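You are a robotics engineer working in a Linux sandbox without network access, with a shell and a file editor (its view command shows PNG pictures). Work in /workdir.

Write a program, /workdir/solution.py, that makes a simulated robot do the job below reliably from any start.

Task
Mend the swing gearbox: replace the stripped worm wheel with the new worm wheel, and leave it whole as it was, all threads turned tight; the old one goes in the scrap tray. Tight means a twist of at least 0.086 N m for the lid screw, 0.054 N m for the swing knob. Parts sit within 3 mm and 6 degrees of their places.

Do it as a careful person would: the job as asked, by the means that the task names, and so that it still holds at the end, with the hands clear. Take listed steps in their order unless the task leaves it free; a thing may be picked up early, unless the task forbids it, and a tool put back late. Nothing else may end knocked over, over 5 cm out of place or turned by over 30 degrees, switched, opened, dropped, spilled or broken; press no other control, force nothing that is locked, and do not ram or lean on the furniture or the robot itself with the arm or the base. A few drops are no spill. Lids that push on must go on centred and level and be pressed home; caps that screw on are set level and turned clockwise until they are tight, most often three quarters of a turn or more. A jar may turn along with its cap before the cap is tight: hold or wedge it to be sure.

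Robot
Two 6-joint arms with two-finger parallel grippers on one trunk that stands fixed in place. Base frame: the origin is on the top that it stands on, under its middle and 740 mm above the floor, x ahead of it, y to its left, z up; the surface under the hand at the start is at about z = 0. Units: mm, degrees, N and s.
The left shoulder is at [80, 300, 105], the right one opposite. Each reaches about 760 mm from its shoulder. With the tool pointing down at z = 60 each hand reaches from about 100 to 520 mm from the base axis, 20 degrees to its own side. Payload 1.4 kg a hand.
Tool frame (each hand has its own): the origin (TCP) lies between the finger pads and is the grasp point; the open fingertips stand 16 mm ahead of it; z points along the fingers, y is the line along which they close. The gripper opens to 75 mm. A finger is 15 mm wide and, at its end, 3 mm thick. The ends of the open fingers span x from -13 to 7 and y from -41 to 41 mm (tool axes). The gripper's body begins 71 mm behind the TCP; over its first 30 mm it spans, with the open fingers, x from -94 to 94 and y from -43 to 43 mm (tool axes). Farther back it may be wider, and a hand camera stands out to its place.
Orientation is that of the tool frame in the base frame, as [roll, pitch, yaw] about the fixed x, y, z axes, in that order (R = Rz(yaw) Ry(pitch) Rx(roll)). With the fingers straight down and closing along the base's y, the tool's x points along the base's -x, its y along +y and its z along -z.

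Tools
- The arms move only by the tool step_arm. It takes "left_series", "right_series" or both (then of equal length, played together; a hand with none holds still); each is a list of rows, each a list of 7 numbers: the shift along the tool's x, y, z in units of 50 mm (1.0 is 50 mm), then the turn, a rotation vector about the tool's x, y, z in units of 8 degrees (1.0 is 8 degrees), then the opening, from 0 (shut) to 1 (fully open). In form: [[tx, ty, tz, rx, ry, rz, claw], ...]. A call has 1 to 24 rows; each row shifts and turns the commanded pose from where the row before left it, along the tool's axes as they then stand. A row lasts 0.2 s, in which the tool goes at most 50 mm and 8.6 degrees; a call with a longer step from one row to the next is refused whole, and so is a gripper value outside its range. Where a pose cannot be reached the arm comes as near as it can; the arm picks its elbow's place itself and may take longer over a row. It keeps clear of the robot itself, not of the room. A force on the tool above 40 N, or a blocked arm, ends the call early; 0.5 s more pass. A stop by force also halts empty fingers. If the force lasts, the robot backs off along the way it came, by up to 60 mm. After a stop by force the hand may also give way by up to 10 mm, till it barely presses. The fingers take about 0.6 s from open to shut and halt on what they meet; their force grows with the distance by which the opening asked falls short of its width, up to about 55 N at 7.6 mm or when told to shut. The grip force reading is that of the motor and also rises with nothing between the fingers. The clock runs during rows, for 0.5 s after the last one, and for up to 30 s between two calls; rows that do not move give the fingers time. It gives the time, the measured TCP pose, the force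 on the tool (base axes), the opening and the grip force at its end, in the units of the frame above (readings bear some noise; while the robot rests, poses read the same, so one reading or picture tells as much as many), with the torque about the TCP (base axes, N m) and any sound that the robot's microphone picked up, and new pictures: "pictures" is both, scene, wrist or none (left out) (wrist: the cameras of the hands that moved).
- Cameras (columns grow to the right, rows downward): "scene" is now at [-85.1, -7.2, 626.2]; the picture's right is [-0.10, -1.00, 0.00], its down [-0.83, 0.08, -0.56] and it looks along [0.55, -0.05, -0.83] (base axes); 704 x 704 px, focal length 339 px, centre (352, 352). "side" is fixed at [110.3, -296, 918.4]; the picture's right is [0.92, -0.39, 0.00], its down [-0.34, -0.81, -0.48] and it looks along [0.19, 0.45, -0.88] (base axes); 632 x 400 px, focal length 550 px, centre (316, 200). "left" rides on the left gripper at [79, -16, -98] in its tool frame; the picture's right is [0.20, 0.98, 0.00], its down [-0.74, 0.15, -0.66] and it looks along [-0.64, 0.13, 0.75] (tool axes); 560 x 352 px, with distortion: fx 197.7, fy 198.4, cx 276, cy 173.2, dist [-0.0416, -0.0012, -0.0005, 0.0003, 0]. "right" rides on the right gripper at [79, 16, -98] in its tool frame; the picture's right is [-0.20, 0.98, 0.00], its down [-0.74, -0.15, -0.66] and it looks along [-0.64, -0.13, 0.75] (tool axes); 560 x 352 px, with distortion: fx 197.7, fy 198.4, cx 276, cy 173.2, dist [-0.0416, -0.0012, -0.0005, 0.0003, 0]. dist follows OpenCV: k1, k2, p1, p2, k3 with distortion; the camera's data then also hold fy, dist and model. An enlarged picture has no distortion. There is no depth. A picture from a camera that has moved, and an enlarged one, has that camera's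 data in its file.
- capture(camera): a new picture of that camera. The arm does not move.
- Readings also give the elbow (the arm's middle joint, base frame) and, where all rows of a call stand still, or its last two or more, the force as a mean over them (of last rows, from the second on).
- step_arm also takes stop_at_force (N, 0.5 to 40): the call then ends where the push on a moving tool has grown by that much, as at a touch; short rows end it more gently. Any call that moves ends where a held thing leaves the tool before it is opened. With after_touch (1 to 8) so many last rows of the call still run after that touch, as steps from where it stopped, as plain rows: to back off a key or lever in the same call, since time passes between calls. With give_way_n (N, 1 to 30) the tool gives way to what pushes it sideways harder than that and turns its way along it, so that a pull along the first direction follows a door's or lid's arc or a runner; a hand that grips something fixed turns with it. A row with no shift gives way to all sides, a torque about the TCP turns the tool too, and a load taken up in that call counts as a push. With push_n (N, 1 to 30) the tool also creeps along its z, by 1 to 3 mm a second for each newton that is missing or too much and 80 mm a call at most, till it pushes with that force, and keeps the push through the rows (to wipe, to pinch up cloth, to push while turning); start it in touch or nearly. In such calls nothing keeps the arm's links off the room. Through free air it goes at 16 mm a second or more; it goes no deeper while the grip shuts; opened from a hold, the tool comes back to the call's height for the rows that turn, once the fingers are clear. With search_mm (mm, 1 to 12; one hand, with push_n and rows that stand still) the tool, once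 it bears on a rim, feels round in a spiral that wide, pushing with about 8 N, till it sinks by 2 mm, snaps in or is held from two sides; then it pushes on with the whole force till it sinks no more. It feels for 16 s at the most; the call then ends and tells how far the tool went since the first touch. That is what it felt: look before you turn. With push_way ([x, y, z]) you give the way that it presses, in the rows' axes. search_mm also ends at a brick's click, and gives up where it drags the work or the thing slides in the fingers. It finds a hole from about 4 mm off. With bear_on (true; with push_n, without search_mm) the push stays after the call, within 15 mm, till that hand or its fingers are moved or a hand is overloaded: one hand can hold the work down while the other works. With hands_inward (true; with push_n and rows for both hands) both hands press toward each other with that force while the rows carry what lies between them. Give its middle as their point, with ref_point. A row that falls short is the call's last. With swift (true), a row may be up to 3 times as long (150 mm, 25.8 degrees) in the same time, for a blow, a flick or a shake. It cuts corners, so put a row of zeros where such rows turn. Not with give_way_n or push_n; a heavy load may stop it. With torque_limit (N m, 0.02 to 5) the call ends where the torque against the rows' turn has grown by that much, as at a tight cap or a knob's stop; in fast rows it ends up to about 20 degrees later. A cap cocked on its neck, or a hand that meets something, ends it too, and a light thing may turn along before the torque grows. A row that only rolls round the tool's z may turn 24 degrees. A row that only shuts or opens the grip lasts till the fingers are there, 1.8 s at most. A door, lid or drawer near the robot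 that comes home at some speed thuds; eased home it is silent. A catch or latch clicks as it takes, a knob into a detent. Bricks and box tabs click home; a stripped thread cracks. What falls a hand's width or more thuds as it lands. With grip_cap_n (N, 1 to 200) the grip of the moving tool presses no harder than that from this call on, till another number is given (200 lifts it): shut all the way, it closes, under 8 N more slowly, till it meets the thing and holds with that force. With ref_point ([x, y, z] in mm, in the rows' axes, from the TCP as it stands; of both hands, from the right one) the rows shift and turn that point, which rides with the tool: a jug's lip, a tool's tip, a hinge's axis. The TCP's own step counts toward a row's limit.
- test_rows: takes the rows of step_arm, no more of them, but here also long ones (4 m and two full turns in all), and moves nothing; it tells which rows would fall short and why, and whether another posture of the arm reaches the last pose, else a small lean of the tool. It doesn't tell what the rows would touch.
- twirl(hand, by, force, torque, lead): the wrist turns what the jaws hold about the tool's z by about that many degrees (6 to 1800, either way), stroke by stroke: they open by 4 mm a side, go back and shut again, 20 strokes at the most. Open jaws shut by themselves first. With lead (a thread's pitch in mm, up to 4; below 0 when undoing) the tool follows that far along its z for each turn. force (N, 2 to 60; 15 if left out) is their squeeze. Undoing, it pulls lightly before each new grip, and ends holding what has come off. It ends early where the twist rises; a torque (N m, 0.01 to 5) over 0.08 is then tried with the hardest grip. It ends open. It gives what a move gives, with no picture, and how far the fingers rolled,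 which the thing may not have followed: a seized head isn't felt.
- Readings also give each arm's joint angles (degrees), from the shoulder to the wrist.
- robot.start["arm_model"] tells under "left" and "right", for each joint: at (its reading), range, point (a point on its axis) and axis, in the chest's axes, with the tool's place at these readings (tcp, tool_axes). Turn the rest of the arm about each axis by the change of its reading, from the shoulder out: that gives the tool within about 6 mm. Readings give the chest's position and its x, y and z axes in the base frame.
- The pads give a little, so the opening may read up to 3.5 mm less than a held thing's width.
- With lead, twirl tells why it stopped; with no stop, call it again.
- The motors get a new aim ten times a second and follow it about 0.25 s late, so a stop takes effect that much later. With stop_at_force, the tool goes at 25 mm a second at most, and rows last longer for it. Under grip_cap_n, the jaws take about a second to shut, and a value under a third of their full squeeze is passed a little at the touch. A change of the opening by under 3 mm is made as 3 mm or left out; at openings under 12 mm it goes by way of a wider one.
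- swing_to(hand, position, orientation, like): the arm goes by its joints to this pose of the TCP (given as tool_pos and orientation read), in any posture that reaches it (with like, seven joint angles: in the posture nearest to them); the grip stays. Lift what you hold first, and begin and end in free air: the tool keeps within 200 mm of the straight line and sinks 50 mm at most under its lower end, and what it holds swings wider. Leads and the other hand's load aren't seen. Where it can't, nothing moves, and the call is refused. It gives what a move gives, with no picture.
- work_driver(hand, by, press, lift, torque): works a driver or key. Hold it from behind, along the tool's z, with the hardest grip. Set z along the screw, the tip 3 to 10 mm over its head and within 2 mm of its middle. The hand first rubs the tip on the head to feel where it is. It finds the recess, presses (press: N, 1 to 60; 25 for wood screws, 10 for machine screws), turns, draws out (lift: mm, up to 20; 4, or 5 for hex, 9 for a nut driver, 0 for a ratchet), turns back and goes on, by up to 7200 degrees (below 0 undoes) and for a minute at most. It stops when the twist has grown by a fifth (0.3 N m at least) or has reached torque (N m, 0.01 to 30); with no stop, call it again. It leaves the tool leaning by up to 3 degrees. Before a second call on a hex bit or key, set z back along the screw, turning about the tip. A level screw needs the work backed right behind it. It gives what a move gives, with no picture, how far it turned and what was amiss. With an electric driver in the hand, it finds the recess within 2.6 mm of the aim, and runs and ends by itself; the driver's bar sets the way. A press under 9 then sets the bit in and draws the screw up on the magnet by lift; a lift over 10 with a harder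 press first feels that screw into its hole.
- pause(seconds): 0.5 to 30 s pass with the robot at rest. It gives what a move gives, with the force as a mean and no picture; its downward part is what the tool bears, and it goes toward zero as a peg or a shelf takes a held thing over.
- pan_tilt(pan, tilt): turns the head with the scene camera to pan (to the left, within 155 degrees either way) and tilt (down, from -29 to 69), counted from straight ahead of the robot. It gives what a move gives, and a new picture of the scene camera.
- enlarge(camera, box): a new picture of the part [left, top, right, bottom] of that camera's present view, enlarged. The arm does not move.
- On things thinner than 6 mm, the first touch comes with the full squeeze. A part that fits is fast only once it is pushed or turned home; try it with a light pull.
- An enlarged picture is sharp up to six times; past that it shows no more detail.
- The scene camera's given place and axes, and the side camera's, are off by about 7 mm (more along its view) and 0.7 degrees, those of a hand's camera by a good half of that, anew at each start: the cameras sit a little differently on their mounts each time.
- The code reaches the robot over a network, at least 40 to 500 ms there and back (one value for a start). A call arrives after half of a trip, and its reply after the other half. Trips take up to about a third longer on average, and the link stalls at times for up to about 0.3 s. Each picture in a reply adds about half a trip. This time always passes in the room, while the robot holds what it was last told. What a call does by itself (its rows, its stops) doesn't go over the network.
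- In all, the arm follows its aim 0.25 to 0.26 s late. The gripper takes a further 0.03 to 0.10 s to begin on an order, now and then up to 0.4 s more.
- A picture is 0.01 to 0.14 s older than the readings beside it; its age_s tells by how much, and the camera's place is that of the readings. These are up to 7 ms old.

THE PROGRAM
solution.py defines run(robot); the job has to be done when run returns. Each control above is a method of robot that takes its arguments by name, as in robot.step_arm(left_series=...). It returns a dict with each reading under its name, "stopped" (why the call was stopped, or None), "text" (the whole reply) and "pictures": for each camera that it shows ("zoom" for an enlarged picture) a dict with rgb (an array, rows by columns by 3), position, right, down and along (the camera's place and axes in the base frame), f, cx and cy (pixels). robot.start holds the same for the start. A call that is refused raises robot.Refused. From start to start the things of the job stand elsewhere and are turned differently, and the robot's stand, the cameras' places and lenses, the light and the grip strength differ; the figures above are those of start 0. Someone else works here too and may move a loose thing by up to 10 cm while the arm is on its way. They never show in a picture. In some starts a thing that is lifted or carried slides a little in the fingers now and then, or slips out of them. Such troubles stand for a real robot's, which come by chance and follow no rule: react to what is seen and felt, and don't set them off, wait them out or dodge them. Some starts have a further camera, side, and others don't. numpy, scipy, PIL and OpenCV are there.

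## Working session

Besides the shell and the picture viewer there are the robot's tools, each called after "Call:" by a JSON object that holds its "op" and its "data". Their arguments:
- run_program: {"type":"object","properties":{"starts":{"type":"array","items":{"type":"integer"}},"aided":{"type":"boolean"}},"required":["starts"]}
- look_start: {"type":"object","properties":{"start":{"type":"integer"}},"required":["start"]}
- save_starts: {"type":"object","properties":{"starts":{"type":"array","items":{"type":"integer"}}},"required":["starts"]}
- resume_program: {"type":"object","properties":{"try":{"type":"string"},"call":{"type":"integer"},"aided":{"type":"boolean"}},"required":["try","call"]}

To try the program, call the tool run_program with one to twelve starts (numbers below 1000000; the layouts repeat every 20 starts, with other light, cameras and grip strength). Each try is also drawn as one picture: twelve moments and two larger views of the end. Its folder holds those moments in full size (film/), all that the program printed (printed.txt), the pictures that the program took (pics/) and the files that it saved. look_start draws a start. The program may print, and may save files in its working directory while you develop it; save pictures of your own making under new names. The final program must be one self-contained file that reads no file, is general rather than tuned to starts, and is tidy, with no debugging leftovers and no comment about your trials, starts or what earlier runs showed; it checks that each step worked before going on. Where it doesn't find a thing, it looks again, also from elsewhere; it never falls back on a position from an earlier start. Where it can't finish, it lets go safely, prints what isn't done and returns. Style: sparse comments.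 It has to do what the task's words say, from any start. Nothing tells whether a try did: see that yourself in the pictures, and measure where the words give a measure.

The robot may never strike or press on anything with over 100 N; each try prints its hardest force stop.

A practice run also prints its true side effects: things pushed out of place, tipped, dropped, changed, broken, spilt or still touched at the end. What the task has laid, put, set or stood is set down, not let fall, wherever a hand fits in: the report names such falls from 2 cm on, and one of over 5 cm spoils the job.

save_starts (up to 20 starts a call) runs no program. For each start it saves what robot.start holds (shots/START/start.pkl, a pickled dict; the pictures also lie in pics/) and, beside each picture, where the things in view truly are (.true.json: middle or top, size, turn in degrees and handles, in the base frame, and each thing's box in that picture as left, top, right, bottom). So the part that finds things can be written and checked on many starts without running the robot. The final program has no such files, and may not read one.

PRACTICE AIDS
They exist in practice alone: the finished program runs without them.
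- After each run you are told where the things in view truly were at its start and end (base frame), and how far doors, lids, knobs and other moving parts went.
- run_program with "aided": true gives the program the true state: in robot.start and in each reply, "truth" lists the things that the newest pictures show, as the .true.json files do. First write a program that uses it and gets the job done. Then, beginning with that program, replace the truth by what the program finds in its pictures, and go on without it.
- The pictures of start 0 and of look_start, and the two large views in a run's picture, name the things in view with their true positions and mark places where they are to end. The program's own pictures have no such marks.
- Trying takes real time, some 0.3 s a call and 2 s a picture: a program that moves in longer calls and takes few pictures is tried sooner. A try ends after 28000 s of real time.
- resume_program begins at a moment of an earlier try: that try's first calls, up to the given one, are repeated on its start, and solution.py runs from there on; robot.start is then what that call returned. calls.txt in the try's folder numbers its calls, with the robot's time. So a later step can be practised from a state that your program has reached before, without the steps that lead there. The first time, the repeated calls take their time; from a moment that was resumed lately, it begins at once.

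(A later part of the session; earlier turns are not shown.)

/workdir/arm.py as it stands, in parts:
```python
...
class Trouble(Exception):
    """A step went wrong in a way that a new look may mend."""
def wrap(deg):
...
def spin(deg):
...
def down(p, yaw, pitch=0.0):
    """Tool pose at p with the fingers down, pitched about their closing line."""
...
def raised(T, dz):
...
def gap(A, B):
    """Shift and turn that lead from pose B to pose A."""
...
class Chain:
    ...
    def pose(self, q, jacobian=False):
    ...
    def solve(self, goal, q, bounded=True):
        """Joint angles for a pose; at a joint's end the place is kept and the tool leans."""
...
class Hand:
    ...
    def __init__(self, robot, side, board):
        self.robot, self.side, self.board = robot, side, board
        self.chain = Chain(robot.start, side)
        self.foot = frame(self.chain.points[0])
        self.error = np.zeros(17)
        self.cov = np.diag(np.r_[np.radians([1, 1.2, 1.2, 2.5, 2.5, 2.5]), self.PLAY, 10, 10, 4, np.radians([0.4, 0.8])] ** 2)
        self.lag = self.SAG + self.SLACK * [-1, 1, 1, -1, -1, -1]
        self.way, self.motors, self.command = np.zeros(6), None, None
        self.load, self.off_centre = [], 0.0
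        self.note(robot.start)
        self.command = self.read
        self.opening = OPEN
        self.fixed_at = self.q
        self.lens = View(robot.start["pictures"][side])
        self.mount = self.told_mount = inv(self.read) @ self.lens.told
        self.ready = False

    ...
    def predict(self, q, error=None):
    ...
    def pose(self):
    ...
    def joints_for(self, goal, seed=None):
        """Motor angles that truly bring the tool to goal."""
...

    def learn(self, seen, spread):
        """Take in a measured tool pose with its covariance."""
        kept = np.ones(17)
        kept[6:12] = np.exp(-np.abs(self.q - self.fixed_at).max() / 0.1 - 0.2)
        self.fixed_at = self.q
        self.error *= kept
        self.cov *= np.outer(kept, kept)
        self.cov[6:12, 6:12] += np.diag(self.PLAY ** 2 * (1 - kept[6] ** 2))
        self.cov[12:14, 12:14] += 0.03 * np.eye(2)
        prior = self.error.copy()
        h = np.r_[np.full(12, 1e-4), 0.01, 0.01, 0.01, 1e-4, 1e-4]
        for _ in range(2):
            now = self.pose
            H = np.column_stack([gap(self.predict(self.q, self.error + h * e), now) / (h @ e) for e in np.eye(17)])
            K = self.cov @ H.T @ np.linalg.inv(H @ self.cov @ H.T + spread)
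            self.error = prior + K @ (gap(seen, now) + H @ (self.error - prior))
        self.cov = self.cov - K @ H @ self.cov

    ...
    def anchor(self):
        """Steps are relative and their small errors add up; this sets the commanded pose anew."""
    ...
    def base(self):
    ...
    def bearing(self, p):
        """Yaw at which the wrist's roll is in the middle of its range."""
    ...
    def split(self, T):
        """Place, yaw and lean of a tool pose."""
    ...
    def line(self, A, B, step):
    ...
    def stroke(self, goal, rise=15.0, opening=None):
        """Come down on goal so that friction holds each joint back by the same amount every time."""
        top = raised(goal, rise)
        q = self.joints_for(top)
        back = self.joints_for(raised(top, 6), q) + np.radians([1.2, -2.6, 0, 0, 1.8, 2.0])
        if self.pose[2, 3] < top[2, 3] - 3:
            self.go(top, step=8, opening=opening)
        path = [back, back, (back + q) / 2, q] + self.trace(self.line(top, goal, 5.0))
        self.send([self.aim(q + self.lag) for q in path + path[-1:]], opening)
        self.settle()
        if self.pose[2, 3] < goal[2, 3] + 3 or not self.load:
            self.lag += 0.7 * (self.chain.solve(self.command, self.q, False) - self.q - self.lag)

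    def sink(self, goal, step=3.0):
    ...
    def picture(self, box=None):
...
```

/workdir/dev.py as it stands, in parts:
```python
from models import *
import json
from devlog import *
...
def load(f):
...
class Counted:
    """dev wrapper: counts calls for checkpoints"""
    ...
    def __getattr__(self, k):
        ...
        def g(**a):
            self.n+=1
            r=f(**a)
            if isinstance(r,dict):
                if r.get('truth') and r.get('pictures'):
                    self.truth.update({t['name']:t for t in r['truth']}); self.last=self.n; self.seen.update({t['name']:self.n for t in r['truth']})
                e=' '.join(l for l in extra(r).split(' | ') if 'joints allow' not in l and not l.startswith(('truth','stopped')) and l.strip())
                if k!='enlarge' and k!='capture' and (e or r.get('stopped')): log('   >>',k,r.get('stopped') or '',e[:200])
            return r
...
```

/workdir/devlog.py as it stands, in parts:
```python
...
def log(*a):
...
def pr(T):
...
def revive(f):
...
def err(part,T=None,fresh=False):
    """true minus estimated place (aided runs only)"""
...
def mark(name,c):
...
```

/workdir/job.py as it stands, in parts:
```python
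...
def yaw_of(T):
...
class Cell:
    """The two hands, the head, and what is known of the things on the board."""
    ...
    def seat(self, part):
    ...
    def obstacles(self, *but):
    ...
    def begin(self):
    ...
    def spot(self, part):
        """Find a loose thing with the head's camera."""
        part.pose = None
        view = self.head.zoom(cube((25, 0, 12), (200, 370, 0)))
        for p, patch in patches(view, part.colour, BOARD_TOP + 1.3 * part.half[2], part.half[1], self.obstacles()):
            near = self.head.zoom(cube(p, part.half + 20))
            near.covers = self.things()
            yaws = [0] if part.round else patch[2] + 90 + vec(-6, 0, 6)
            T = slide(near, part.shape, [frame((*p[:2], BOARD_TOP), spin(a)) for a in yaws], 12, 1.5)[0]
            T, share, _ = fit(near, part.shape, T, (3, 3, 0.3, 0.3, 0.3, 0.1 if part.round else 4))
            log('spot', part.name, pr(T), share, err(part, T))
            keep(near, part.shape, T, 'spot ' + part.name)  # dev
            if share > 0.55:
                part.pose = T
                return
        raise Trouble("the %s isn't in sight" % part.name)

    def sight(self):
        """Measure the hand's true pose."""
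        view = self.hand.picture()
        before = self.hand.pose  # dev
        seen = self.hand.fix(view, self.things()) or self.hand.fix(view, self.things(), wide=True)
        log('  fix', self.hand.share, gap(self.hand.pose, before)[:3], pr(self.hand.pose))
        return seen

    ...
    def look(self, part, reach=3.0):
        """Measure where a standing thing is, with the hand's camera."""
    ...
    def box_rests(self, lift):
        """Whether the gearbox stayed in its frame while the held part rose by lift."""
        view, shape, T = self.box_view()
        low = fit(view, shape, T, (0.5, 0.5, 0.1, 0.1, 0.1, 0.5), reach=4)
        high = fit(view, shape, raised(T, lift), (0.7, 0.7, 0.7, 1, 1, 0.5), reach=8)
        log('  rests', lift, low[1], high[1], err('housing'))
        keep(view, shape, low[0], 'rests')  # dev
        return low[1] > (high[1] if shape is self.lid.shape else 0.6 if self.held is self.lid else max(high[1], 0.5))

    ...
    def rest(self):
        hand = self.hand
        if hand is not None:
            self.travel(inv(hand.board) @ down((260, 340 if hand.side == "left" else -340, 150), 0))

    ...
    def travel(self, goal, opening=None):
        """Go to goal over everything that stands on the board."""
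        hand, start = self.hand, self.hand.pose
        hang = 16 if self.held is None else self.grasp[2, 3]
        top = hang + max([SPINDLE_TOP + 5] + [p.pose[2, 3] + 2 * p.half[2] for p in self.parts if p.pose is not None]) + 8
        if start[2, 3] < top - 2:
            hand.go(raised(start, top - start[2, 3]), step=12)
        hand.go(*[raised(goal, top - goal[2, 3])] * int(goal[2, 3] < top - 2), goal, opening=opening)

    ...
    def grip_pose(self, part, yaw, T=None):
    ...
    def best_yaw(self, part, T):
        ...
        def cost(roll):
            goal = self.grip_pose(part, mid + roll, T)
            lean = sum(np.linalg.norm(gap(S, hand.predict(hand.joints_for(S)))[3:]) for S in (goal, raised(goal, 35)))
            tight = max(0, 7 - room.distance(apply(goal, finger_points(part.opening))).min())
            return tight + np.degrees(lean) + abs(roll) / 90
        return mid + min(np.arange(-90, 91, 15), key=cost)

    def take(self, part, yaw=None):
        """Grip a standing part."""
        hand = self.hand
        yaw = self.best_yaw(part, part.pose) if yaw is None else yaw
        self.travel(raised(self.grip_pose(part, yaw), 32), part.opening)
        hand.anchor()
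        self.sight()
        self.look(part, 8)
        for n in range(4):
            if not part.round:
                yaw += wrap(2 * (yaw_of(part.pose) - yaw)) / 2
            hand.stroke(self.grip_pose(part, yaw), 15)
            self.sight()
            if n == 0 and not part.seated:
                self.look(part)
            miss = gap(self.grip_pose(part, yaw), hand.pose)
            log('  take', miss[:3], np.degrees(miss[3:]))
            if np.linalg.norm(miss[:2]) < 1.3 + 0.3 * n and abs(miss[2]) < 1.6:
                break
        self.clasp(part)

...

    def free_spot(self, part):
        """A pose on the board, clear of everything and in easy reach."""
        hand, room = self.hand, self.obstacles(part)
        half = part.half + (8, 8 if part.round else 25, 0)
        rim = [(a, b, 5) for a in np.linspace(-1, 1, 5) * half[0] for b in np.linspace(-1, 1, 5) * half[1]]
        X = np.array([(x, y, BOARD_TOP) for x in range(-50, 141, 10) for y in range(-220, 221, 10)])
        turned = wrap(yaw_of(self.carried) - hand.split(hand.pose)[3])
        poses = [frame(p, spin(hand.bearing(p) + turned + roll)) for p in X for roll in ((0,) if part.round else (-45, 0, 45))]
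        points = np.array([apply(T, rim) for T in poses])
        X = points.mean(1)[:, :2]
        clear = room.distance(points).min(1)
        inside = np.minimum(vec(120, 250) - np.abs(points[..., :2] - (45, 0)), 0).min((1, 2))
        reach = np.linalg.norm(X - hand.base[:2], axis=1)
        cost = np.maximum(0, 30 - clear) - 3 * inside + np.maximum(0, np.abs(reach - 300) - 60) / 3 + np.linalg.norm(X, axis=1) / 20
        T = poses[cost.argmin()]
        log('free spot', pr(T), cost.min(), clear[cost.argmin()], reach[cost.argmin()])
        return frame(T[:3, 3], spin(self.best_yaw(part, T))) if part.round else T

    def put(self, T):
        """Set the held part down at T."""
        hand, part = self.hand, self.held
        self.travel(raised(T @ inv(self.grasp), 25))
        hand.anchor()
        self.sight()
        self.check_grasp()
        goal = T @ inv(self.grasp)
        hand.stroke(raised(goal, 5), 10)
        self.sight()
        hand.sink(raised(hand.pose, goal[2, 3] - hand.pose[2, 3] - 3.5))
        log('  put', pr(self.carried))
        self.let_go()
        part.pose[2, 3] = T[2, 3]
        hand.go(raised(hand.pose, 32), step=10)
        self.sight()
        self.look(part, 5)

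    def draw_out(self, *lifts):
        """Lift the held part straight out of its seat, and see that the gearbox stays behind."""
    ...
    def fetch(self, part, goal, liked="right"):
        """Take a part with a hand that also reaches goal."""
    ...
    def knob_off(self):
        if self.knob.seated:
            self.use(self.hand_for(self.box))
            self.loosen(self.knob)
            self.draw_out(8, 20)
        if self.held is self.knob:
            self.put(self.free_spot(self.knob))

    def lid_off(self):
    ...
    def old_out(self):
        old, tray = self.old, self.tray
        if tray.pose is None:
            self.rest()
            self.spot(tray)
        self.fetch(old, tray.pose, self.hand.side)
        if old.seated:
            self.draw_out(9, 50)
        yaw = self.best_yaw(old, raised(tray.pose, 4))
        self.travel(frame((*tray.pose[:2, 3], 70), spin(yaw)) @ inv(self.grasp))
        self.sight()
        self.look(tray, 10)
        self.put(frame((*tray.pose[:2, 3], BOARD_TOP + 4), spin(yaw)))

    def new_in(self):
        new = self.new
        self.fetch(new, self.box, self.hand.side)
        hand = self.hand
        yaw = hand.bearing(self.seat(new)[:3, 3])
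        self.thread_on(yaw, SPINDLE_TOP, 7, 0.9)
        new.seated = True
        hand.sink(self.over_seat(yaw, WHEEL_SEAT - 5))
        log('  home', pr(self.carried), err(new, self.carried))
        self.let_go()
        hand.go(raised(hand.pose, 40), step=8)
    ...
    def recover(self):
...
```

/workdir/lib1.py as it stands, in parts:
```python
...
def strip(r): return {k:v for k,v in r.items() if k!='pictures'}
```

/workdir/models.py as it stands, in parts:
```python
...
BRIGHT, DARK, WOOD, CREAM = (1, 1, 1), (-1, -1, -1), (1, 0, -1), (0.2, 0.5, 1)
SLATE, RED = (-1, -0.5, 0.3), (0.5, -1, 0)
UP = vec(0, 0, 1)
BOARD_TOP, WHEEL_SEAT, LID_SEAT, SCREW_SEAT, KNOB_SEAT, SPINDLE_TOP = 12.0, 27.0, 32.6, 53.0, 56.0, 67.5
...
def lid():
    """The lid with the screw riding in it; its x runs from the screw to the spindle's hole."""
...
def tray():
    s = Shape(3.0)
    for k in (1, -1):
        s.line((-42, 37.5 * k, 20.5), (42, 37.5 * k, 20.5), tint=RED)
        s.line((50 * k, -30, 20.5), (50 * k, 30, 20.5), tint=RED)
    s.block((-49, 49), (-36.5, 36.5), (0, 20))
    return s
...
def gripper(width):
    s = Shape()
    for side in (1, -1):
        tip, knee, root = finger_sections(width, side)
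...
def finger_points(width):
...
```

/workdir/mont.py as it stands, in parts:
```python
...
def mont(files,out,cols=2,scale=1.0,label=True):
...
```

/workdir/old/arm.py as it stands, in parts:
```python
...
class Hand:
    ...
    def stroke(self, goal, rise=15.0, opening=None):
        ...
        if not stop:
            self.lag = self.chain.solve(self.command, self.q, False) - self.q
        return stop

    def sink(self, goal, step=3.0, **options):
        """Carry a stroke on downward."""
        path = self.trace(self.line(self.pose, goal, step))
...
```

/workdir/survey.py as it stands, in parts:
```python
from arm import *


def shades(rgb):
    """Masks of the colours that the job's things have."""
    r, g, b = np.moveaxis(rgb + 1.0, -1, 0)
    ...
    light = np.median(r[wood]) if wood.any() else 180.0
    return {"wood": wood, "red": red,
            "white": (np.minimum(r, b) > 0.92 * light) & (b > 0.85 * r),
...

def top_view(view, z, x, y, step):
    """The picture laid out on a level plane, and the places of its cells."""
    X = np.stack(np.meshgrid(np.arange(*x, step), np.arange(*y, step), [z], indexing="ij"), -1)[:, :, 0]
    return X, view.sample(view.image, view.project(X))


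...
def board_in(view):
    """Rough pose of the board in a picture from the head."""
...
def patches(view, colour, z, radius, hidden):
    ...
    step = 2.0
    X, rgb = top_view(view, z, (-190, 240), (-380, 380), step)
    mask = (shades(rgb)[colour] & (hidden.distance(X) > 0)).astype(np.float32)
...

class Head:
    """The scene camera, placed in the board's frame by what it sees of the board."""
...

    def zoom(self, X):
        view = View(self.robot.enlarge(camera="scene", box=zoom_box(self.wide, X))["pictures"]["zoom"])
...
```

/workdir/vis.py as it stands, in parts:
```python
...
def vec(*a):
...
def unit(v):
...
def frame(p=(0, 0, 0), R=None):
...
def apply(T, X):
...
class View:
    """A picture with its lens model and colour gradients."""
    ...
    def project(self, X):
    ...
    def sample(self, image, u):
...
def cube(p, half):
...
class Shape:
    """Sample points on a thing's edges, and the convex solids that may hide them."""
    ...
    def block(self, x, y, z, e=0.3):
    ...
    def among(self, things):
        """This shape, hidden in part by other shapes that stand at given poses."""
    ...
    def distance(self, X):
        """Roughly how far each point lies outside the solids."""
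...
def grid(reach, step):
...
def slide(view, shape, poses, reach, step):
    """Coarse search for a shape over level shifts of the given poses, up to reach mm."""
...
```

View /tmp/m.png

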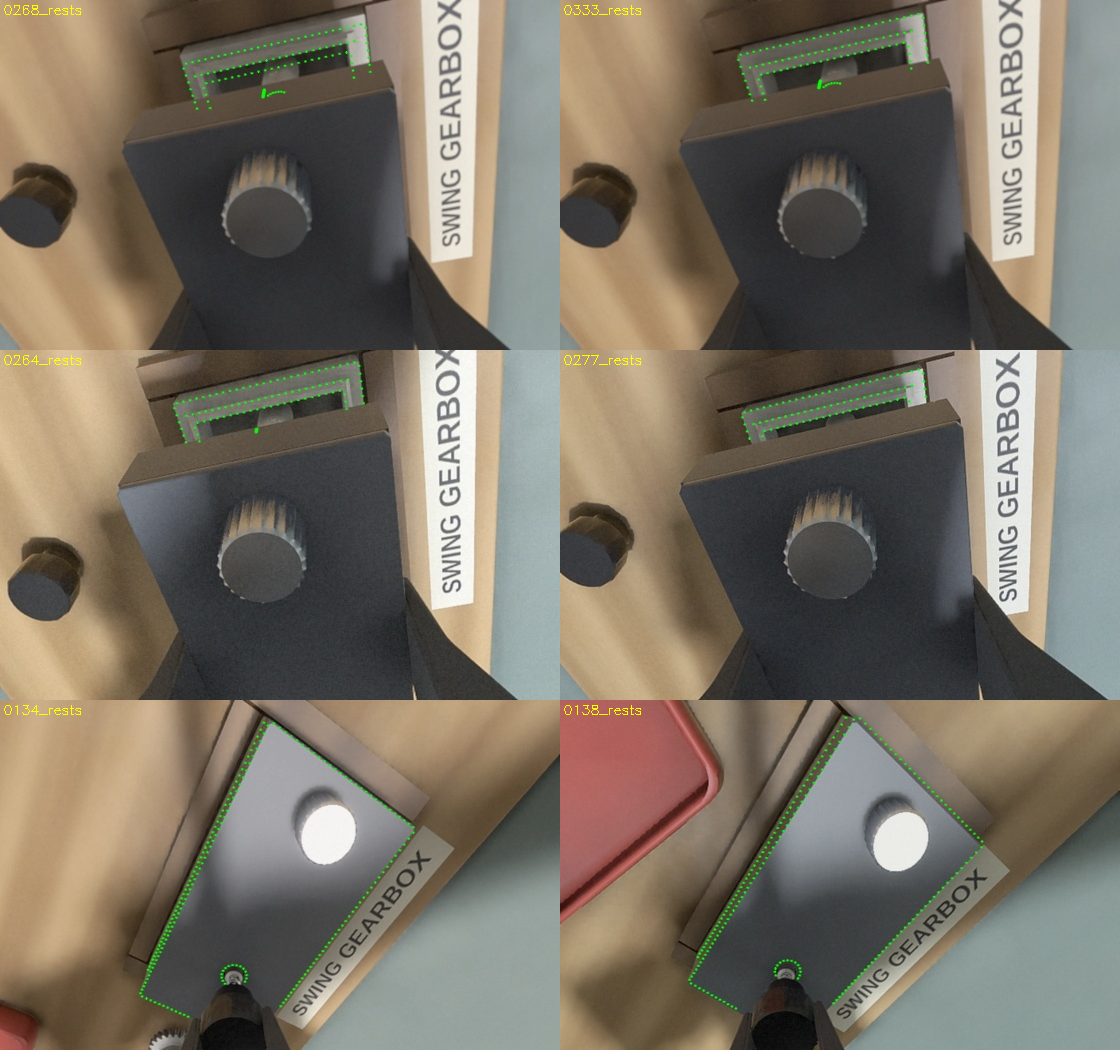

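```bash
cd /workdir && mkdir -p snap/b1 && python3 - <<'E'
import re
def sub(f,a,b):
    s=open(f).read(); assert s.count(a)==1,(f,a,s.count(a)); open(f,'w').write(s.replace(a,b))

# arm: lag
sub('arm.py','''        self.lag = self.SAG + self.SLACK * [-1, 1, 1, -1, -1, -1]
''','''        self.lag = self.usual_lag = self.SAG + self.SLACK * [-1, 1, 1, -1, -1, -1]
''')
sub('arm.py','''        if self.pose[2, 3] < goal[2, 3] + 3 or not self.load:
            self.lag += 0.7 * (self.chain.solve(self.command, self.q, False) - self.q - self.lag)
''','''        lag = self.chain.solve(self.command, self.q, False) - self.q
        log('  lag', self.side, np.degrees(self.lag).round(2), np.degrees(lag).round(2), np.degrees(self.q).round(0))
        self.lag = self.lag + 0.6 * (lag - self.lag)
        self.usual_lag = self.usual_lag + 0.15 * np.clip(lag - self.usual_lag, -0.008, 0.008)
''')
sub('job.py','''        hand, start = self.hand, self.hand.pose
        hang =''','''        hand, start = self.hand, self.hand.pose
        hand.lag = hand.usual_lag
        hang =''')
sub('job.py','''            self.travel(inv(hand.board) @ down((260, 340 if hand.side == "left" else -340, 150), 0))''',
'''            out = 1 if hand.side == "left" else -1
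            self.travel(inv(hand.board) @ down((200, 365 * out, 115), 25 * out))''')
sub('job.py','''            lean = sum(np.linalg.norm(gap(S, hand.predict(hand.joints_for(S)))[3:]) for S in (goal, raised(goal, 35)))
            tight = max(0, 7 - room.distance(apply(goal, finger_points(part.opening))).min())
            return tight + np.degrees(lean) + abs(roll) / 90
''','''            tight = max(0, 7 - room.distance(apply(goal, finger_points(part.opening))).min())
            return tight + hand.strain(goal) + hand.strain(raised(goal, 35)) + abs(roll) / 90
''')
sub('arm.py','''    def learn(self, seen, spread):''','''    def strain(self, goal):
        """How badly a pose suits the arm: by the lean that it needs, and by a nearly straight elbow."""
        q = self.joints_for(goal)
        return np.degrees(np.linalg.norm(gap(goal, self.predict(q))[3:])) + max(0, 65 - np.degrees(q[2])) / 12

    def learn(self, seen, spread):''')
sub('job.py','''            hand.stroke(self.grip_pose(part, yaw), 15)
            self.sight()
            if n == 0 and not part.seated:
                self.look(part)
            miss = gap(self.grip_pose(part, yaw), hand.pose)
            log('  take', miss[:3], np.degrees(miss[3:]))
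            if np.linalg.norm(miss[:2]) < 1.3 + 0.3 * n and abs(miss[2]) < 1.6:
                break
''','''            hand.stroke(raised(self.grip_pose(part, yaw), 0 if n else 6), 15 if n else 10)
            self.sight()
            if n == 0 and not part.seated:
                self.look(part)
            miss = gap(self.grip_pose(part, yaw), hand.pose)
            log('  take', miss[:3], np.degrees(miss[3:]))
            if n and np.linalg.norm(miss[:2]) < 1.0 + 0.3 * n and abs(miss[2]) < 1.6:
                break
''')
sub('job.py','''        for n in range(4):
            if not part.round:''','''        for n in range(5):
            if not part.round:''')
sub('job.py','''        low = fit(view, shape, T, (0.5, 0.5, 0.1, 0.1, 0.1, 0.5), reach=4)
        high = fit(view, shape, raised(T, lift), (0.7, 0.7, 0.7, 1, 1, 0.5), reach=8)
''','''        low = fit(view, shape, slide(view, shape, [T], 2, 0.4)[0], (0.5, 0.5, 0.1, 0.1, 0.1, 0.5), reach=4)
        high = fit(view, shape, raised(T, lift), (0.7, 0.7, 0.7, 1, 1, 0.5), reach=8)
''')
sub('job.py','''        return low[1] > (high[1] if shape is self.lid.shape else 0.6 if self.held is self.lid else max(high[1], 0.5))''',
'''        return low[1] > (0.55 if self.held is self.lid else high[1] - 0.05)''')
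sub('job.py','''        yaw = hand.bearing(self.seat(new)[:3, 3])
''','''        yaw = self.best_yaw(new, raised(self.seat(new), 45))
''')
sub('dev.py',"""                if k!='enlarge' and k!='capture' and (e or r.get('stopped')): log('   >>',k,r.get('stopped') or '',e[:200])""",
"""                e=re.sub(r'stops so far: \\d+','',e).strip()
                if k!='enlarge' and k!='capture' and (e or r.get('stopped')): log('   >>',k,(r.get('stopped') or '')[:75],e[:120])""")
sub('dev.py','import json','import json, re')
E
python3 - <<'E'
import sys; sys.path.insert(0,'/workdir')
import os; os.chdir('/workdir')
import json,glob
for s in range(20):
    T={t['name']:t for f in glob.glob(f'shots/{s}/pics/*.true.json') for t in (lambda d:d if isinstance(d,list) else d.get('things',d))(json.load(open(f))) if isinstance(t,dict)}
    import numpy as np
    G=np.array(T['gearbox board']['centre'])-[45,0,13]
    def d(p): return [int(np.hypot(p[0]-60,p[1]-y)) for y in (-300,300)]
    print(s,G[:2],'spindle',d(G+[-3,24,0]),'new',(np.array(T['new worm wheel']['centre'])-G).astype(int),d(T['new worm wheel']['centre']),'tray',(np.array(T['scrap tray']['centre'])-G)[:2].astype(int),d(T['scrap tray']['centre']))
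E
ls runs/024_start0 runs/024_start0/pics
```

```text
0 [270.   5.] spindle [388, 341] new [-72 -16  23] [320, 340] tray [103  63] [483, 389]
1 [270. -95.] spindle [308, 424] new [ 33 233  23] [500, 292] tray [103  61] [410, 457]
2 [270. -95.] spindle [308, 424] new [ 15 211  23] [472, 290] tray [103  18] [384, 489]
3 [220. -45.] spindle [320, 357] new [ 31 131  23] [430, 286] tray [105 170] [500, 317]
4 [ 270. -145.] spindle [273, 469] new [ -8 105  23] [329, 395] tray [105 170] [452, 418]
5 [270.   5.] spindle [388, 341] new [-84  66  18] [391, 261] tray [105 170] [569, 338]
6 [220. -45.] spindle [320, 357] new [-54 138  23] [407, 232] tray [105 170] [500, 317]
7 [220. -95.] spindle [277, 402] new [-28 166  23] [393, 264] tray [105  76] [386, 414]
8 [220. -45.] spindle [320, 357] new [ 71 -60  23] [302, 466] tray [101 119] [456, 345]
9 [ 270. -145.] spindle [273, 469] new [-47 112  23] [312, 370] tray [101 146] [432, 431]
10 [220. -45.] spindle [320, 357] new [ 84 -55  23] [315, 468] tray [105 170] [500, 317]
11 [270. -45.] spindle [347, 381] new [-70  48  23] [333, 328] tray [105 170] [529, 360]
12 [220. -95.] spindle [277, 402] new [-18 183  23] [413, 255] tray [ 96 151] [438, 353]
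13 [270. -95.] spindle [308, 424] new [-41 226  23] [462, 239] tray [105 170] [489, 387]
14 [220. -45.] spindle [320, 357] new [  63 -105   23] [268, 502] tray [105 170] [500, 317]
15 [270. -95.] spindle [308, 424] new [-33 198  23] [440, 264] tray [103  12] [380, 494]
16 [220. -45.] spindle [320, 357] new [83 34 23] [377, 394] tray [105 170] [500, 317]
17 [220. -45.] spindle [320, 357] new [  32 -104   23] [244, 488] tray [102 152] [484, 325]
18 [270.   5.] spindle [388, 341] new [-56 154  23] [484, 208] tray [105  54] [477, 396]
19 [270. -95.] spindle [308, 424] new [-60 105  23] [344, 326] tray [102 134] [460, 406]
runs/024_start0:
calls.txt
film
film.png
log.txt
pics
printed.txt
solution.py
sv.pkl

runs/024_start0/pics:
000_left.json
000_left.png
000_right.json
000_right.png
000_scene.json
000_scene.png
000_side.json
000_side.png
001_zoom.json
001_zoom.png
002_zoom.json
002_zoom.png
003_zoom.json
003_zoom.png
004_zoom.json
004_zoom.png
005_zoom.json
005_zoom.png
```

```bash
cd /workdir && python3 - <<'E'
def sub(f,a,b):
    s=open(f).read(); assert s.count(a)==1,(f,a,s.count(a)); open(f,'w').write(s.replace(a,b))
sub('survey.py','''    return {"wood": wood, "red": red,''','''    return {"wood": wood, "red": red, "table": (g > 1.07 * r) & (b > 0.95 * r) & (b < 1.2 * g) & (g > 40),''')
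sub('survey.py','''class Head:''','''def footprint(view, colour, half):
    """Pose of a coloured box that stands on the board, and the share of it that shows."""
    step, layers = 2.0, []
    for z in (BOARD_TOP + 2 * half[2] - 2, BOARD_TOP):
        X, rgb = top_view(view, z, *AREA, step)
        shade = shades(rgb)
        layers.append(1.0 * shade[colour] - (shade["wood"] | shade["table"]))
    evidence, cells, found = np.minimum(*layers), grid(80, step)[:, ::-1], []
    for yaw in range(-90, 90, 3):
        out = (np.abs(cells @ spin(yaw)[:2, :2]) - half[:2]).max(1).reshape(81, 81)
        inner = np.clip(0.5 - out / step, 0, 1)
        score = cv2.filter2D(evidence, -1, 2 * inner - (out < 12), borderType=cv2.BORDER_CONSTANT)
        i, j = np.unravel_index(score.argmax(), score.shape)
        share = (np.pad(evidence, 40)[i:i + 81, j:j + 81] * inner).sum() / inner.sum()
        found.append((score[i, j], frame(X[i, j], spin(yaw)), share))
    return max(found, key=lambda f: f[0])[1:]


class Head:''')
sub('survey.py','''from arm import *

''','''from arm import *

AREA = (-190, 240), (-380, 380)

''')
sub('survey.py','''(-190, 240), (-380, 380), step)''','''*AREA, step)''')
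E
cat > t22.py <<'E'
from dev import *
from job import *
import time
def things(s):
    import glob
    return {t['name']:t for f in glob.glob(f'shots/{s}/pics/*.true.json') for t in (lambda d:d if isinstance(d,list) else d.get('things',d))(json.load(open(f))) if isinstance(t,dict)}
if __name__=='__main__':
  for s in range(20):
    T=things(s); G=np.array(T['gearbox board']['centre'])-[45,0,13]
    v=View(load(f'shots/{s}/pics/000_scene.png')); B=board_in(v); v.pose=inv(B)@v.told
    t0=time.time(); P,sh=footprint(v,'red',vec(50,37.5,11))
    t=T['scrap tray']; print(s,(np.array(t['centre'])-G-P[:3,3])[:2],wrap(2*(t['yaw']-yaw_of(P)))/2,round(sh,2),round(time.time()-t0,1),end=' | ')
  print()
  import glob
  for f in sorted(glob.glob('runs/042_*/fit/*[0-9]_scrap_tray.pkl')):
    v,S=revive(f); P,sh=footprint(v,'red',vec(50,37.5,11)); print(f[9:-15],P[:2,3],round(yaw_of(P)),round(sh,2),S[:2,3])
E
python3 t22.py
```

```text
0 [-3.  1.] 2.0 0.64 0.4 | 1 [-3. -1.] 2.0 0.79 0.4 | 2 [-3.  0.] 2.0 0.65 0.4 | 3 [-9.  0.] 3.0 0.68 0.4 | 4 [-9.  0.] 3.0 0.65 0.4 | 5 [-11.   0.] 3.0 0.58 0.4 | 6 [-9.  0.] 3.0 0.65 0.4 | 7 [-3. -2.] -1.0 0.69 0.4 | 8 [-1. -1.] -1.0 0.61 0.4 | 9 [-1.  0.] 1.0 0.75 0.4 | 10 [-3.  0.] 3.0 0.58 0.4 | 11 [-13.   0.] 3.0 0.58 0.4 | 12 [-2.  1.] 2.0 0.73 0.4 | 13 [-9.  0.] 3.0 0.66 0.4 | 14 [-9.  0.] 3.0 0.65 0.4 | 15 [-3.  0.] -1.0 0.57 0.4 | 16 [-9.  0.] 3.0 0.69 0.4 | 17 [-4. -2.] -1.0 0.81 0.4 | 18 [-5.  0.] 0.0 0.76 0.4 | 19 [-2. -2.] 0.0 0.66 0.4 | 
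start10/fit/0323 [104. 170.] 87 0.46 [104.11 169.66]
start11/fit/0326 [104. 170.] 87 0.5 [103.91 169.62]
start13/fit/0328 [106. 170.] -87 0.47 [104.34 169.63]
start14/fit/0397 [108. 170.] 87 0.37 [104.55 169.67]
start2/fit/0305 [106.  18.] 69 0.34 [102.41  17.27]
start3/fit/0330 [104. 170.] -87 0.44 [106.11 196.57]
start4/fit/0303 [106. 168.] -87 0.43 [105.03 167.38]
start6/fit/0337 [106. 170.] -87 0.53 [103.85 169.57]
start8/fit/0319 [102. 118.] 75 0.47 [100.35 118.9 ]
```

```bash
cd /workdir && cat > t23.py <<'E'
from t22 import *
from mont import mont
ims=[]
for s in (11,1):
    v=View(load(f'shots/{s}/pics/000_scene.png')); B=board_in(v); v.pose=inv(B)@v.told
    for z in (32,12):
        X,rgb=top_view(v,z,(20,220),(-20,280),1.0); sh=shades(rgb)
        ims+=[rgb[::-1,::-1,::-1].astype(np.uint8),np.dstack([sh['table'],sh['wood'],sh['red']]).astype(np.uint8)[::-1,::-1]*255]
mont(ims,'/tmp/m.png',4,1.0)
E
python3 t23.py
```

```text
(no output)
```

View /tmp/m.png

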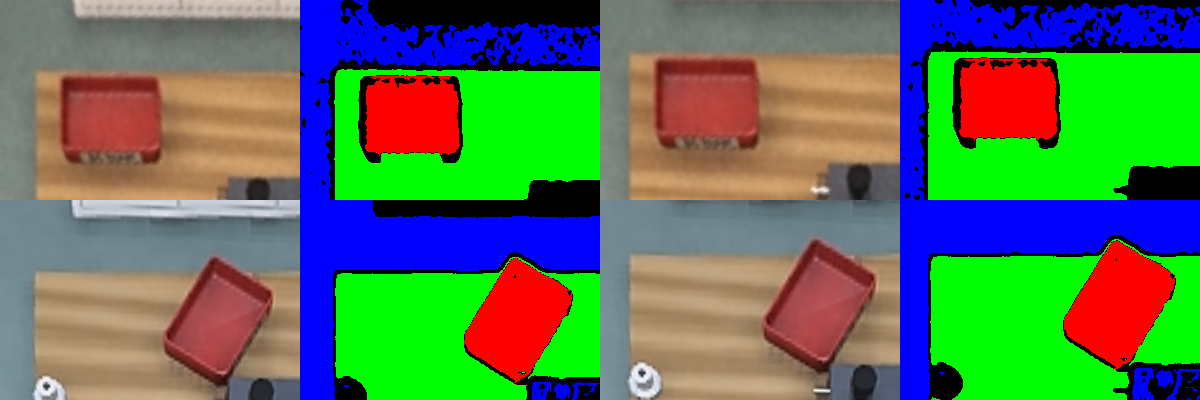

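```bash
cd /workdir && cat > t23.py <<'E'
from t22 import *
R=[]
for s in range(20):
    T=things(s); G=np.array(T['gearbox board']['centre'])-[45,0,13]
    v=View(load(f'shots/{s}/pics/000_scene.png')); B=board_in(v); v.pose=inv(B)@v.told
    def col(z,x,y): return np.median(top_view(v,z,x,y,1.0)[1].reshape(-1,3),0)
    t=np.array(T['scrap tray']['centre'])-G; w=np.array(T['new worm wheel']['centre'])-G
    wood=col(12,(-70,160),(-240,240))
    R.append([wood,col(0,(-130,-90),(-100,100)),col(0,(180,210),(-50,200)),col(20,(t[0]-15,t[0]+15),(t[1]-15,t[1]+15)),col(52.7,(-20,20),(-20,5)),col(82,(-8,2),(19,29)),np.percentile(top_view(v,20,(w[0]-12,w[0]+12),(w[1]-12,w[1]+12),1.0)[1].reshape(-1,3),70,0),col(68,(-3,3),(-41,-35))])
R=np.array(R); print('wood',R[:,0].min(0),R[:,0].mean(0),R[:,0].max(0), (R[:,0]/R[:,0,:1]).min(0),(R[:,0]/R[:,0,:1]).max(0))
N=R/R[:,:1]*[200,160,110]
for i,n in enumerate('wood table table2 tray lid knob white screw'.split()):
    c=N[:,i]; q=c/c[:,:1]; print(n,'r',np.percentile(c[:,0],[0,50,100]).round(),'g/r',np.percentile(q[:,1],[0,50,100]),'b/r',np.percentile(q[:,2],[0,50,100]))
E
python3 t23.py
```

```text
wood [159.84 130.09  88.47] [181.34 143.39 100.54] [207.03 169.89 119.81] [1.   0.74 0.49] [1.   0.83 0.63]
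wood r [200. 200. 200.] g/r [0.8 0.8 0.8] b/r [0.55 0.55 0.55]
table r [149. 151. 158.] g/r [1.13 1.14 1.17] b/r [1.08 1.1  1.13]
table2 r [125. 129. 136.] g/r [1.14 1.16 1.18] b/r [1.08 1.1  1.14]
tray r [201. 209. 219.] g/r [0.38 0.41 0.43] b/r [0.34 0.37 0.4 ]
lid r [ 99. 102. 107.] g/r [1.05 1.07 1.08] b/r [1.13 1.15 1.18]
knob r [43. 47. 51.] g/r [0.99 1.02 1.05] b/r [1.01 1.05 1.09]
white r [239. 258. 275.] g/r [0.98 1.01 1.05] b/r [0.92 0.98 1.04]
screw r [140. 161. 171.] g/r [1.01 1.03 1.05] b/r [1.   1.03 1.06]
```

```bash
cd /workdir && python3 - <<'E'
import re
def sub(f,a,b):
    s=open(f).read(); assert s.count(a)==1,(f,a,s.count(a)); open(f,'w').write(s.replace(a,b))
s=open('survey.py').read()
i,j=s.index('def shades'),s.index('def top_view')
s=s[:i]+'''def balance(rgb):
    """Gains that undo a camera's brightness and colour cast, judged by the board's wood."""
    r, g, b = np.moveaxis(rgb + 1.0, -1, 0)
    wood = (b < 0.75 * r) & (g > 0.66 * r) & (g < 0.92 * r) & (r > 60)
    if wood.sum() < 100:
        return np.ones(3)
    return vec(200, 160, 110) / np.median(rgb[wood & (r >= np.percentile(r[wood], 25))], 0)


def shades(rgb):
    """Masks of the colours that the job's things have, in a balanced picture."""
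    r, g, b = np.moveaxis(rgb + 1.0, -1, 0)
    g, b = g / r, b / r
    grey = (np.abs(g - 1.02) < 0.11) & (b > 0.8)
    return {"wood": (np.abs(g - 0.8) < 0.11) & (b < 0.75) & (r > 55),
            "table": (g > 1.09) & (b > 0.97) & (b < g + 0.02) & (r > 50),
            "red": (g < 0.58) & (b < 0.58) & (b > 0.72 * g) & (r > 55),
            "white": grey & (r > 175),
            "slate": (np.abs(g - 1.05) < 0.08) & (b > g + 0.02) & (r > 62) & (r < 175),
            "black": (b > 0.75) & (r < 68)}


'''+s[j:]
s=s.replace('''    return X, view.sample(view.image, view.project(X))
''','''    rgb = view.sample(view.image, view.project(X))
    return X, rgb * balance(rgb)
''')
s=s.replace('''    evidence, cells, found = np.minimum(*layers), grid(80, step)[:, ::-1], []''','''    evidence = np.where(layers[0] > 0, layers[1] > 0, layers[0])
    cells, found = grid(80, step)[:, ::-1], []''')
open('survey.py','w').write(s)

s=open('job.py').read()
i,j=s.index('    def free_spot'),s.index('    def put(self, T)')
s=s[:i]+'''    def bare_board(self):
        """Cells of the board, and whether one of the cameras sees them bare."""
        bare = False
        for view in (self.head.overview(), self.hand.picture()):
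            X, rgb = top_view(view, BOARD_TOP, (-72, 163), (-246, 247), 2.0)
            bare |= shades(rgb)["wood"]
        return X, cv2.morphologyEx(bare.astype(np.uint8), cv2.MORPH_CLOSE, np.ones((3, 3))) > 0

    def free_spots(self, *parts, near=(0, 0)):
        """Poses on the board for the parts, clear of everything and in easy reach."""
        hand, (X, bare), spots = self.hand, self.bare_board(), []
        middles = X[8:-8:4, 8:-8:4].reshape(-1, 3)
        for part in parts:
            taken = self.obstacles(*parts).among(spots).distance(X + 5 * UP) < 0
            clear = [2 * cv2.distanceTransform(m.astype(np.uint8), cv2.DIST_L2, 5) for m in (~taken, bare & ~taken)]
            half = part.half * (1, 1, 0)
            foot = np.column_stack([grid(1, 0.2), np.zeros(121)]) * half * (0.8 if part.round else 1)
            rolls = (0,) if part.round else (-30, 0, 30, 60)
            poses = [frame(p, spin(hand.bearing(p) + 180 * (hand.side == "left") + roll)) for p in middles for roll in rolls]
            points = np.array([apply(T, foot)[:, :2] for T in poses])
            cells = np.clip(np.rint((points - X[0, 0, :2]) / 2).astype(int), 0, np.array(bare.shape) - 1)
            known, seen = (c[cells[..., 0], cells[..., 1]].min(1) for c in clear)
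            outside = np.maximum(np.abs(points - (45, 10)) - (108, 220), 0).max((1, 2))
            middle = points.mean(1)
            reach = np.linalg.norm(middle - hand.base[:2], axis=1)
            cost = (2 * np.maximum(0, 34 - known) + np.maximum(0, 28 - seen) + 3 * outside
                    + np.maximum(0, np.abs(reach - 290) - 60) / 3 + np.linalg.norm(middle - near, axis=1) / 15)
            k = cost.argmin()
            log('free spot', part.name, pr(poses[k]), cost[k], known[k], seen[k], reach[k])
            spots.append((part.shape, poses[k]))
        T = spots[-1][1]
        return frame(T[:3, 3], spin(self.best_yaw(part, T))) if part.round else T

'''+s[j:]
s=s.replace('def free_spots(self, *parts, near=(0, 0)):\n        """Poses on the board for the parts, clear of everything and in easy reach."""','def free_spot(self, *parts, near=(0, 0)):\n        """A pose on the board for the last of the parts, in easy reach, that leaves room for the others."""')
s=s.replace('self.put(self.free_spot(self.knob))','self.put(self.free_spot(self.lid, self.knob))')
s=s.replace('''        part.pose = None
        view = self.head.zoom(cube((25, 0, 12), (200, 370, 0)))
''','''        part.pose = None
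        view = self.head.overview()
        if part is self.tray:
            return self.spot_tray(view)
''')
s=s.replace('''    def sight(self):''','''    def spot_tray(self, view):
        T, share = footprint(view, "red", self.tray.half)
        log('spot tray', pr(T), share, err(self.tray, T))
        self.tray.pose = T if share > 0.25 else None
        if self.tray.pose is None:
            raise Trouble("the scrap tray isn't in sight")

    def sight(self):''')
s=s.replace('''        self.look(tray, 10)
''','''        self.spot_tray(self.hand.picture())
''')
s=s.replace('''self.obstacles(*parts).among(spots)''','''self.obstacles(*parts).among(spots)''')
open('job.py','w').write(s)
sub('survey.py','''    def zoom(self, X):''','''    def overview(self):
        return self.zoom(cube((25, 0, 12), (200, 370, 0)))

    def zoom(self, X):''')
sub('models.py','''    s = Shape(3.0)
    for k in (1, -1):
        s.line((-42, 37.5 * k, 20.5), (42, 37.5 * k, 20.5), tint=RED)
        s.line((50 * k, -30, 20.5), (50 * k, 30, 20.5), tint=RED)
    s.block((-49, 49), (-36.5, 36.5), (0, 20))''','''    s = Shape()
    s.block((-50, 50), (-37.5, 37.5), (0, 20.5))''')
sub('models.py','SLATE, RED = (-1, -0.5, 0.3), (0.5, -1, 0)','SLATE = (-1, -0.5, 0.3)')
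E
python3 t22.py
```

```text
0 [-1. -1.] -1.0 0.8 0.4 | 1 [-3.  1.] 2.0 0.85 0.4 | 2 [-1.  0.] -1.0 0.81 0.4 | 3 [-1.  0.] 3.0 0.81 0.4 | 4 [-1.  0.] 3.0 0.82 0.4 | 5 [-1.  0.] -3.0 0.74 0.4 | 6 [-1.  0.] -3.0 0.81 0.4 | 7 [-1.  0.] -1.0 0.83 0.4 | 8 [-1. -1.] -1.0 0.8 0.4 | 9 [-1.  0.] 1.0 0.84 0.4 | 10 [-1.  0.] -3.0 0.8 0.4 | 11 [-1.  0.] -3.0 0.76 0.3 | 12 [ 0. -1.] 2.0 0.85 0.4 | 13 [-1.  0.] -3.0 0.81 0.4 | 14 [-1.  0.] -3.0 0.8 0.4 | 15 [-1.  0.] -1.0 0.81 0.4 | 16 [-1.  0.] -3.0 0.82 0.4 | 17 [-6. -2.] -1.0 0.86 0.4 | 18 [-7.  0.] 0.0 0.84 0.4 | 19 [0. 0.] 0.0 0.83 0.4 | 
start10/fit/0323 [104. 170.] 87 0.56 [104.11 169.66]
start11/fit/0326 [102. 170.] 87 0.63 [103.91 169.62]
start13/fit/0328 [104. 170.] 87 0.58 [104.34 169.63]
start14/fit/0397 [104. 170.] 87 0.54 [104.55 169.67]
start2/fit/0305 [104.  18.] 69 0.51 [102.41  17.27]
start3/fit/0330 [102. 170.] -87 0.56 [106.11 196.57]
start4/fit/0303 [106. 168.] -87 0.52 [105.03 167.38]
start6/fit/0337 [104. 170.] 87 0.62 [103.85 169.57]
start8/fit/0319 [100. 120.] 75 0.61 [100.35 118.9 ]
```

```bash
cd /workdir && cat > solution.py <<'E'
import sys
sys.path.insert(0,'/workdir')
import cv2; cv2.setNumThreads(1)
from job import *
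from dev import *
import copy
def slim(view):
    v=copy.copy(view); v.slopes={}; v.image=v.level=None; v.rgb=cv2.imencode('.png',view.rgb)[1]; return v
def run(real):
    robot=Counted(real); c=Cell(robot); robot.cell=c
    rng=np.random.default_rng(int(abs(real.start['pictures']['scene']['position'][0]*1000)))
    try:
        try: c.begin()
        except Trouble as t: log('TROUBLE',t)
        pickle.dump(slim(c.head.overview()),open('ref.pkl','wb'))
        mark('knob_off',c); c.knob_off(); mark('lid_off',c); c.lid_off(); mark('drops',c)
    except Trouble as t:
        print('FAILED',t); log('FAILED',t); return
    for part,goal in ((c.old,c.tray.pose),(c.new,c.seat(c.new)),(c.knob,c.seat(c.knob)),(c.lid,c.seat(c.lid))):
        try:
            if part.pose is None: continue
            p0=part.pose[:3,3].copy()
            c.fetch(part,goal,c.hand.side)
            if part.seated: c.draw_out(9,50)
            h=c.hand; t=rng.uniform(0.1,0.8) if part is not c.lid else rng.uniform(0,0.6)
            d=(goal[:3,3]-p0)*(1,1,0)
            T=h.pose.copy(); T[2,3]=(80 if rng.random()<0.75 else 80*part.seated+45)+c.grasp[2,3]
            if part is c.old: T[2,3]=80+c.grasp[2,3]
            if T[2,3]<100: t=0.0
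            h.go(T); A=frame(d*t)@T; h.go(A); c.held=None; h.load=[]
            log('drop',part.name,pr(h.pose))
            try: h.go(frame(unit(d)*25)@A,step=12,opening=part.opening+10)
            except Trouble as e: log('stop',e)
            h.anchor(); h.go(raised(h.pose,15)); c.sight(); hv=h.picture()
            c.rest()
            ov=c.head.overview(); robot.capture(camera='scene')
            tr=dict(robot.truth); G=np.array(tr['gearbox board']['centre'])-[45,0,13]
            n='gearbox lid' if part.name=='lid' else part.name
            p=np.array(tr[n]['centre'])-G
            log('LANDED',part.name,p,tr[n]['yaw'],tr[n]['tilt'],robot.seen.get(n)==robot.last,'from',p-A[:3,3], *([np.array(tr['lid screw']['centre'])-G,tr['lid screw']['tilt']] if part is c.lid else []))
            z=c.head.zoom(cube(p+rng.normal(0,3,3),part.half+20))
            pickle.dump(dict(part=part.name,ov=slim(ov),zoom=slim(z),hand=slim(hv),truth=tr,G=G,box=c.box,wide=slim(c.head.wide),poses={q.name:q.pose for q in c.parts}),open(f'drop_{part.name.split()[0]}.pkl','wb'))
            cv2.imwrite(f'drop_{part.name.split()[0]}.png',z.rgb[...,::-1])
        except Trouble as t:
            log('TROUBLE',part.name,t); c.recover()
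E
```

```text
(no output)
```

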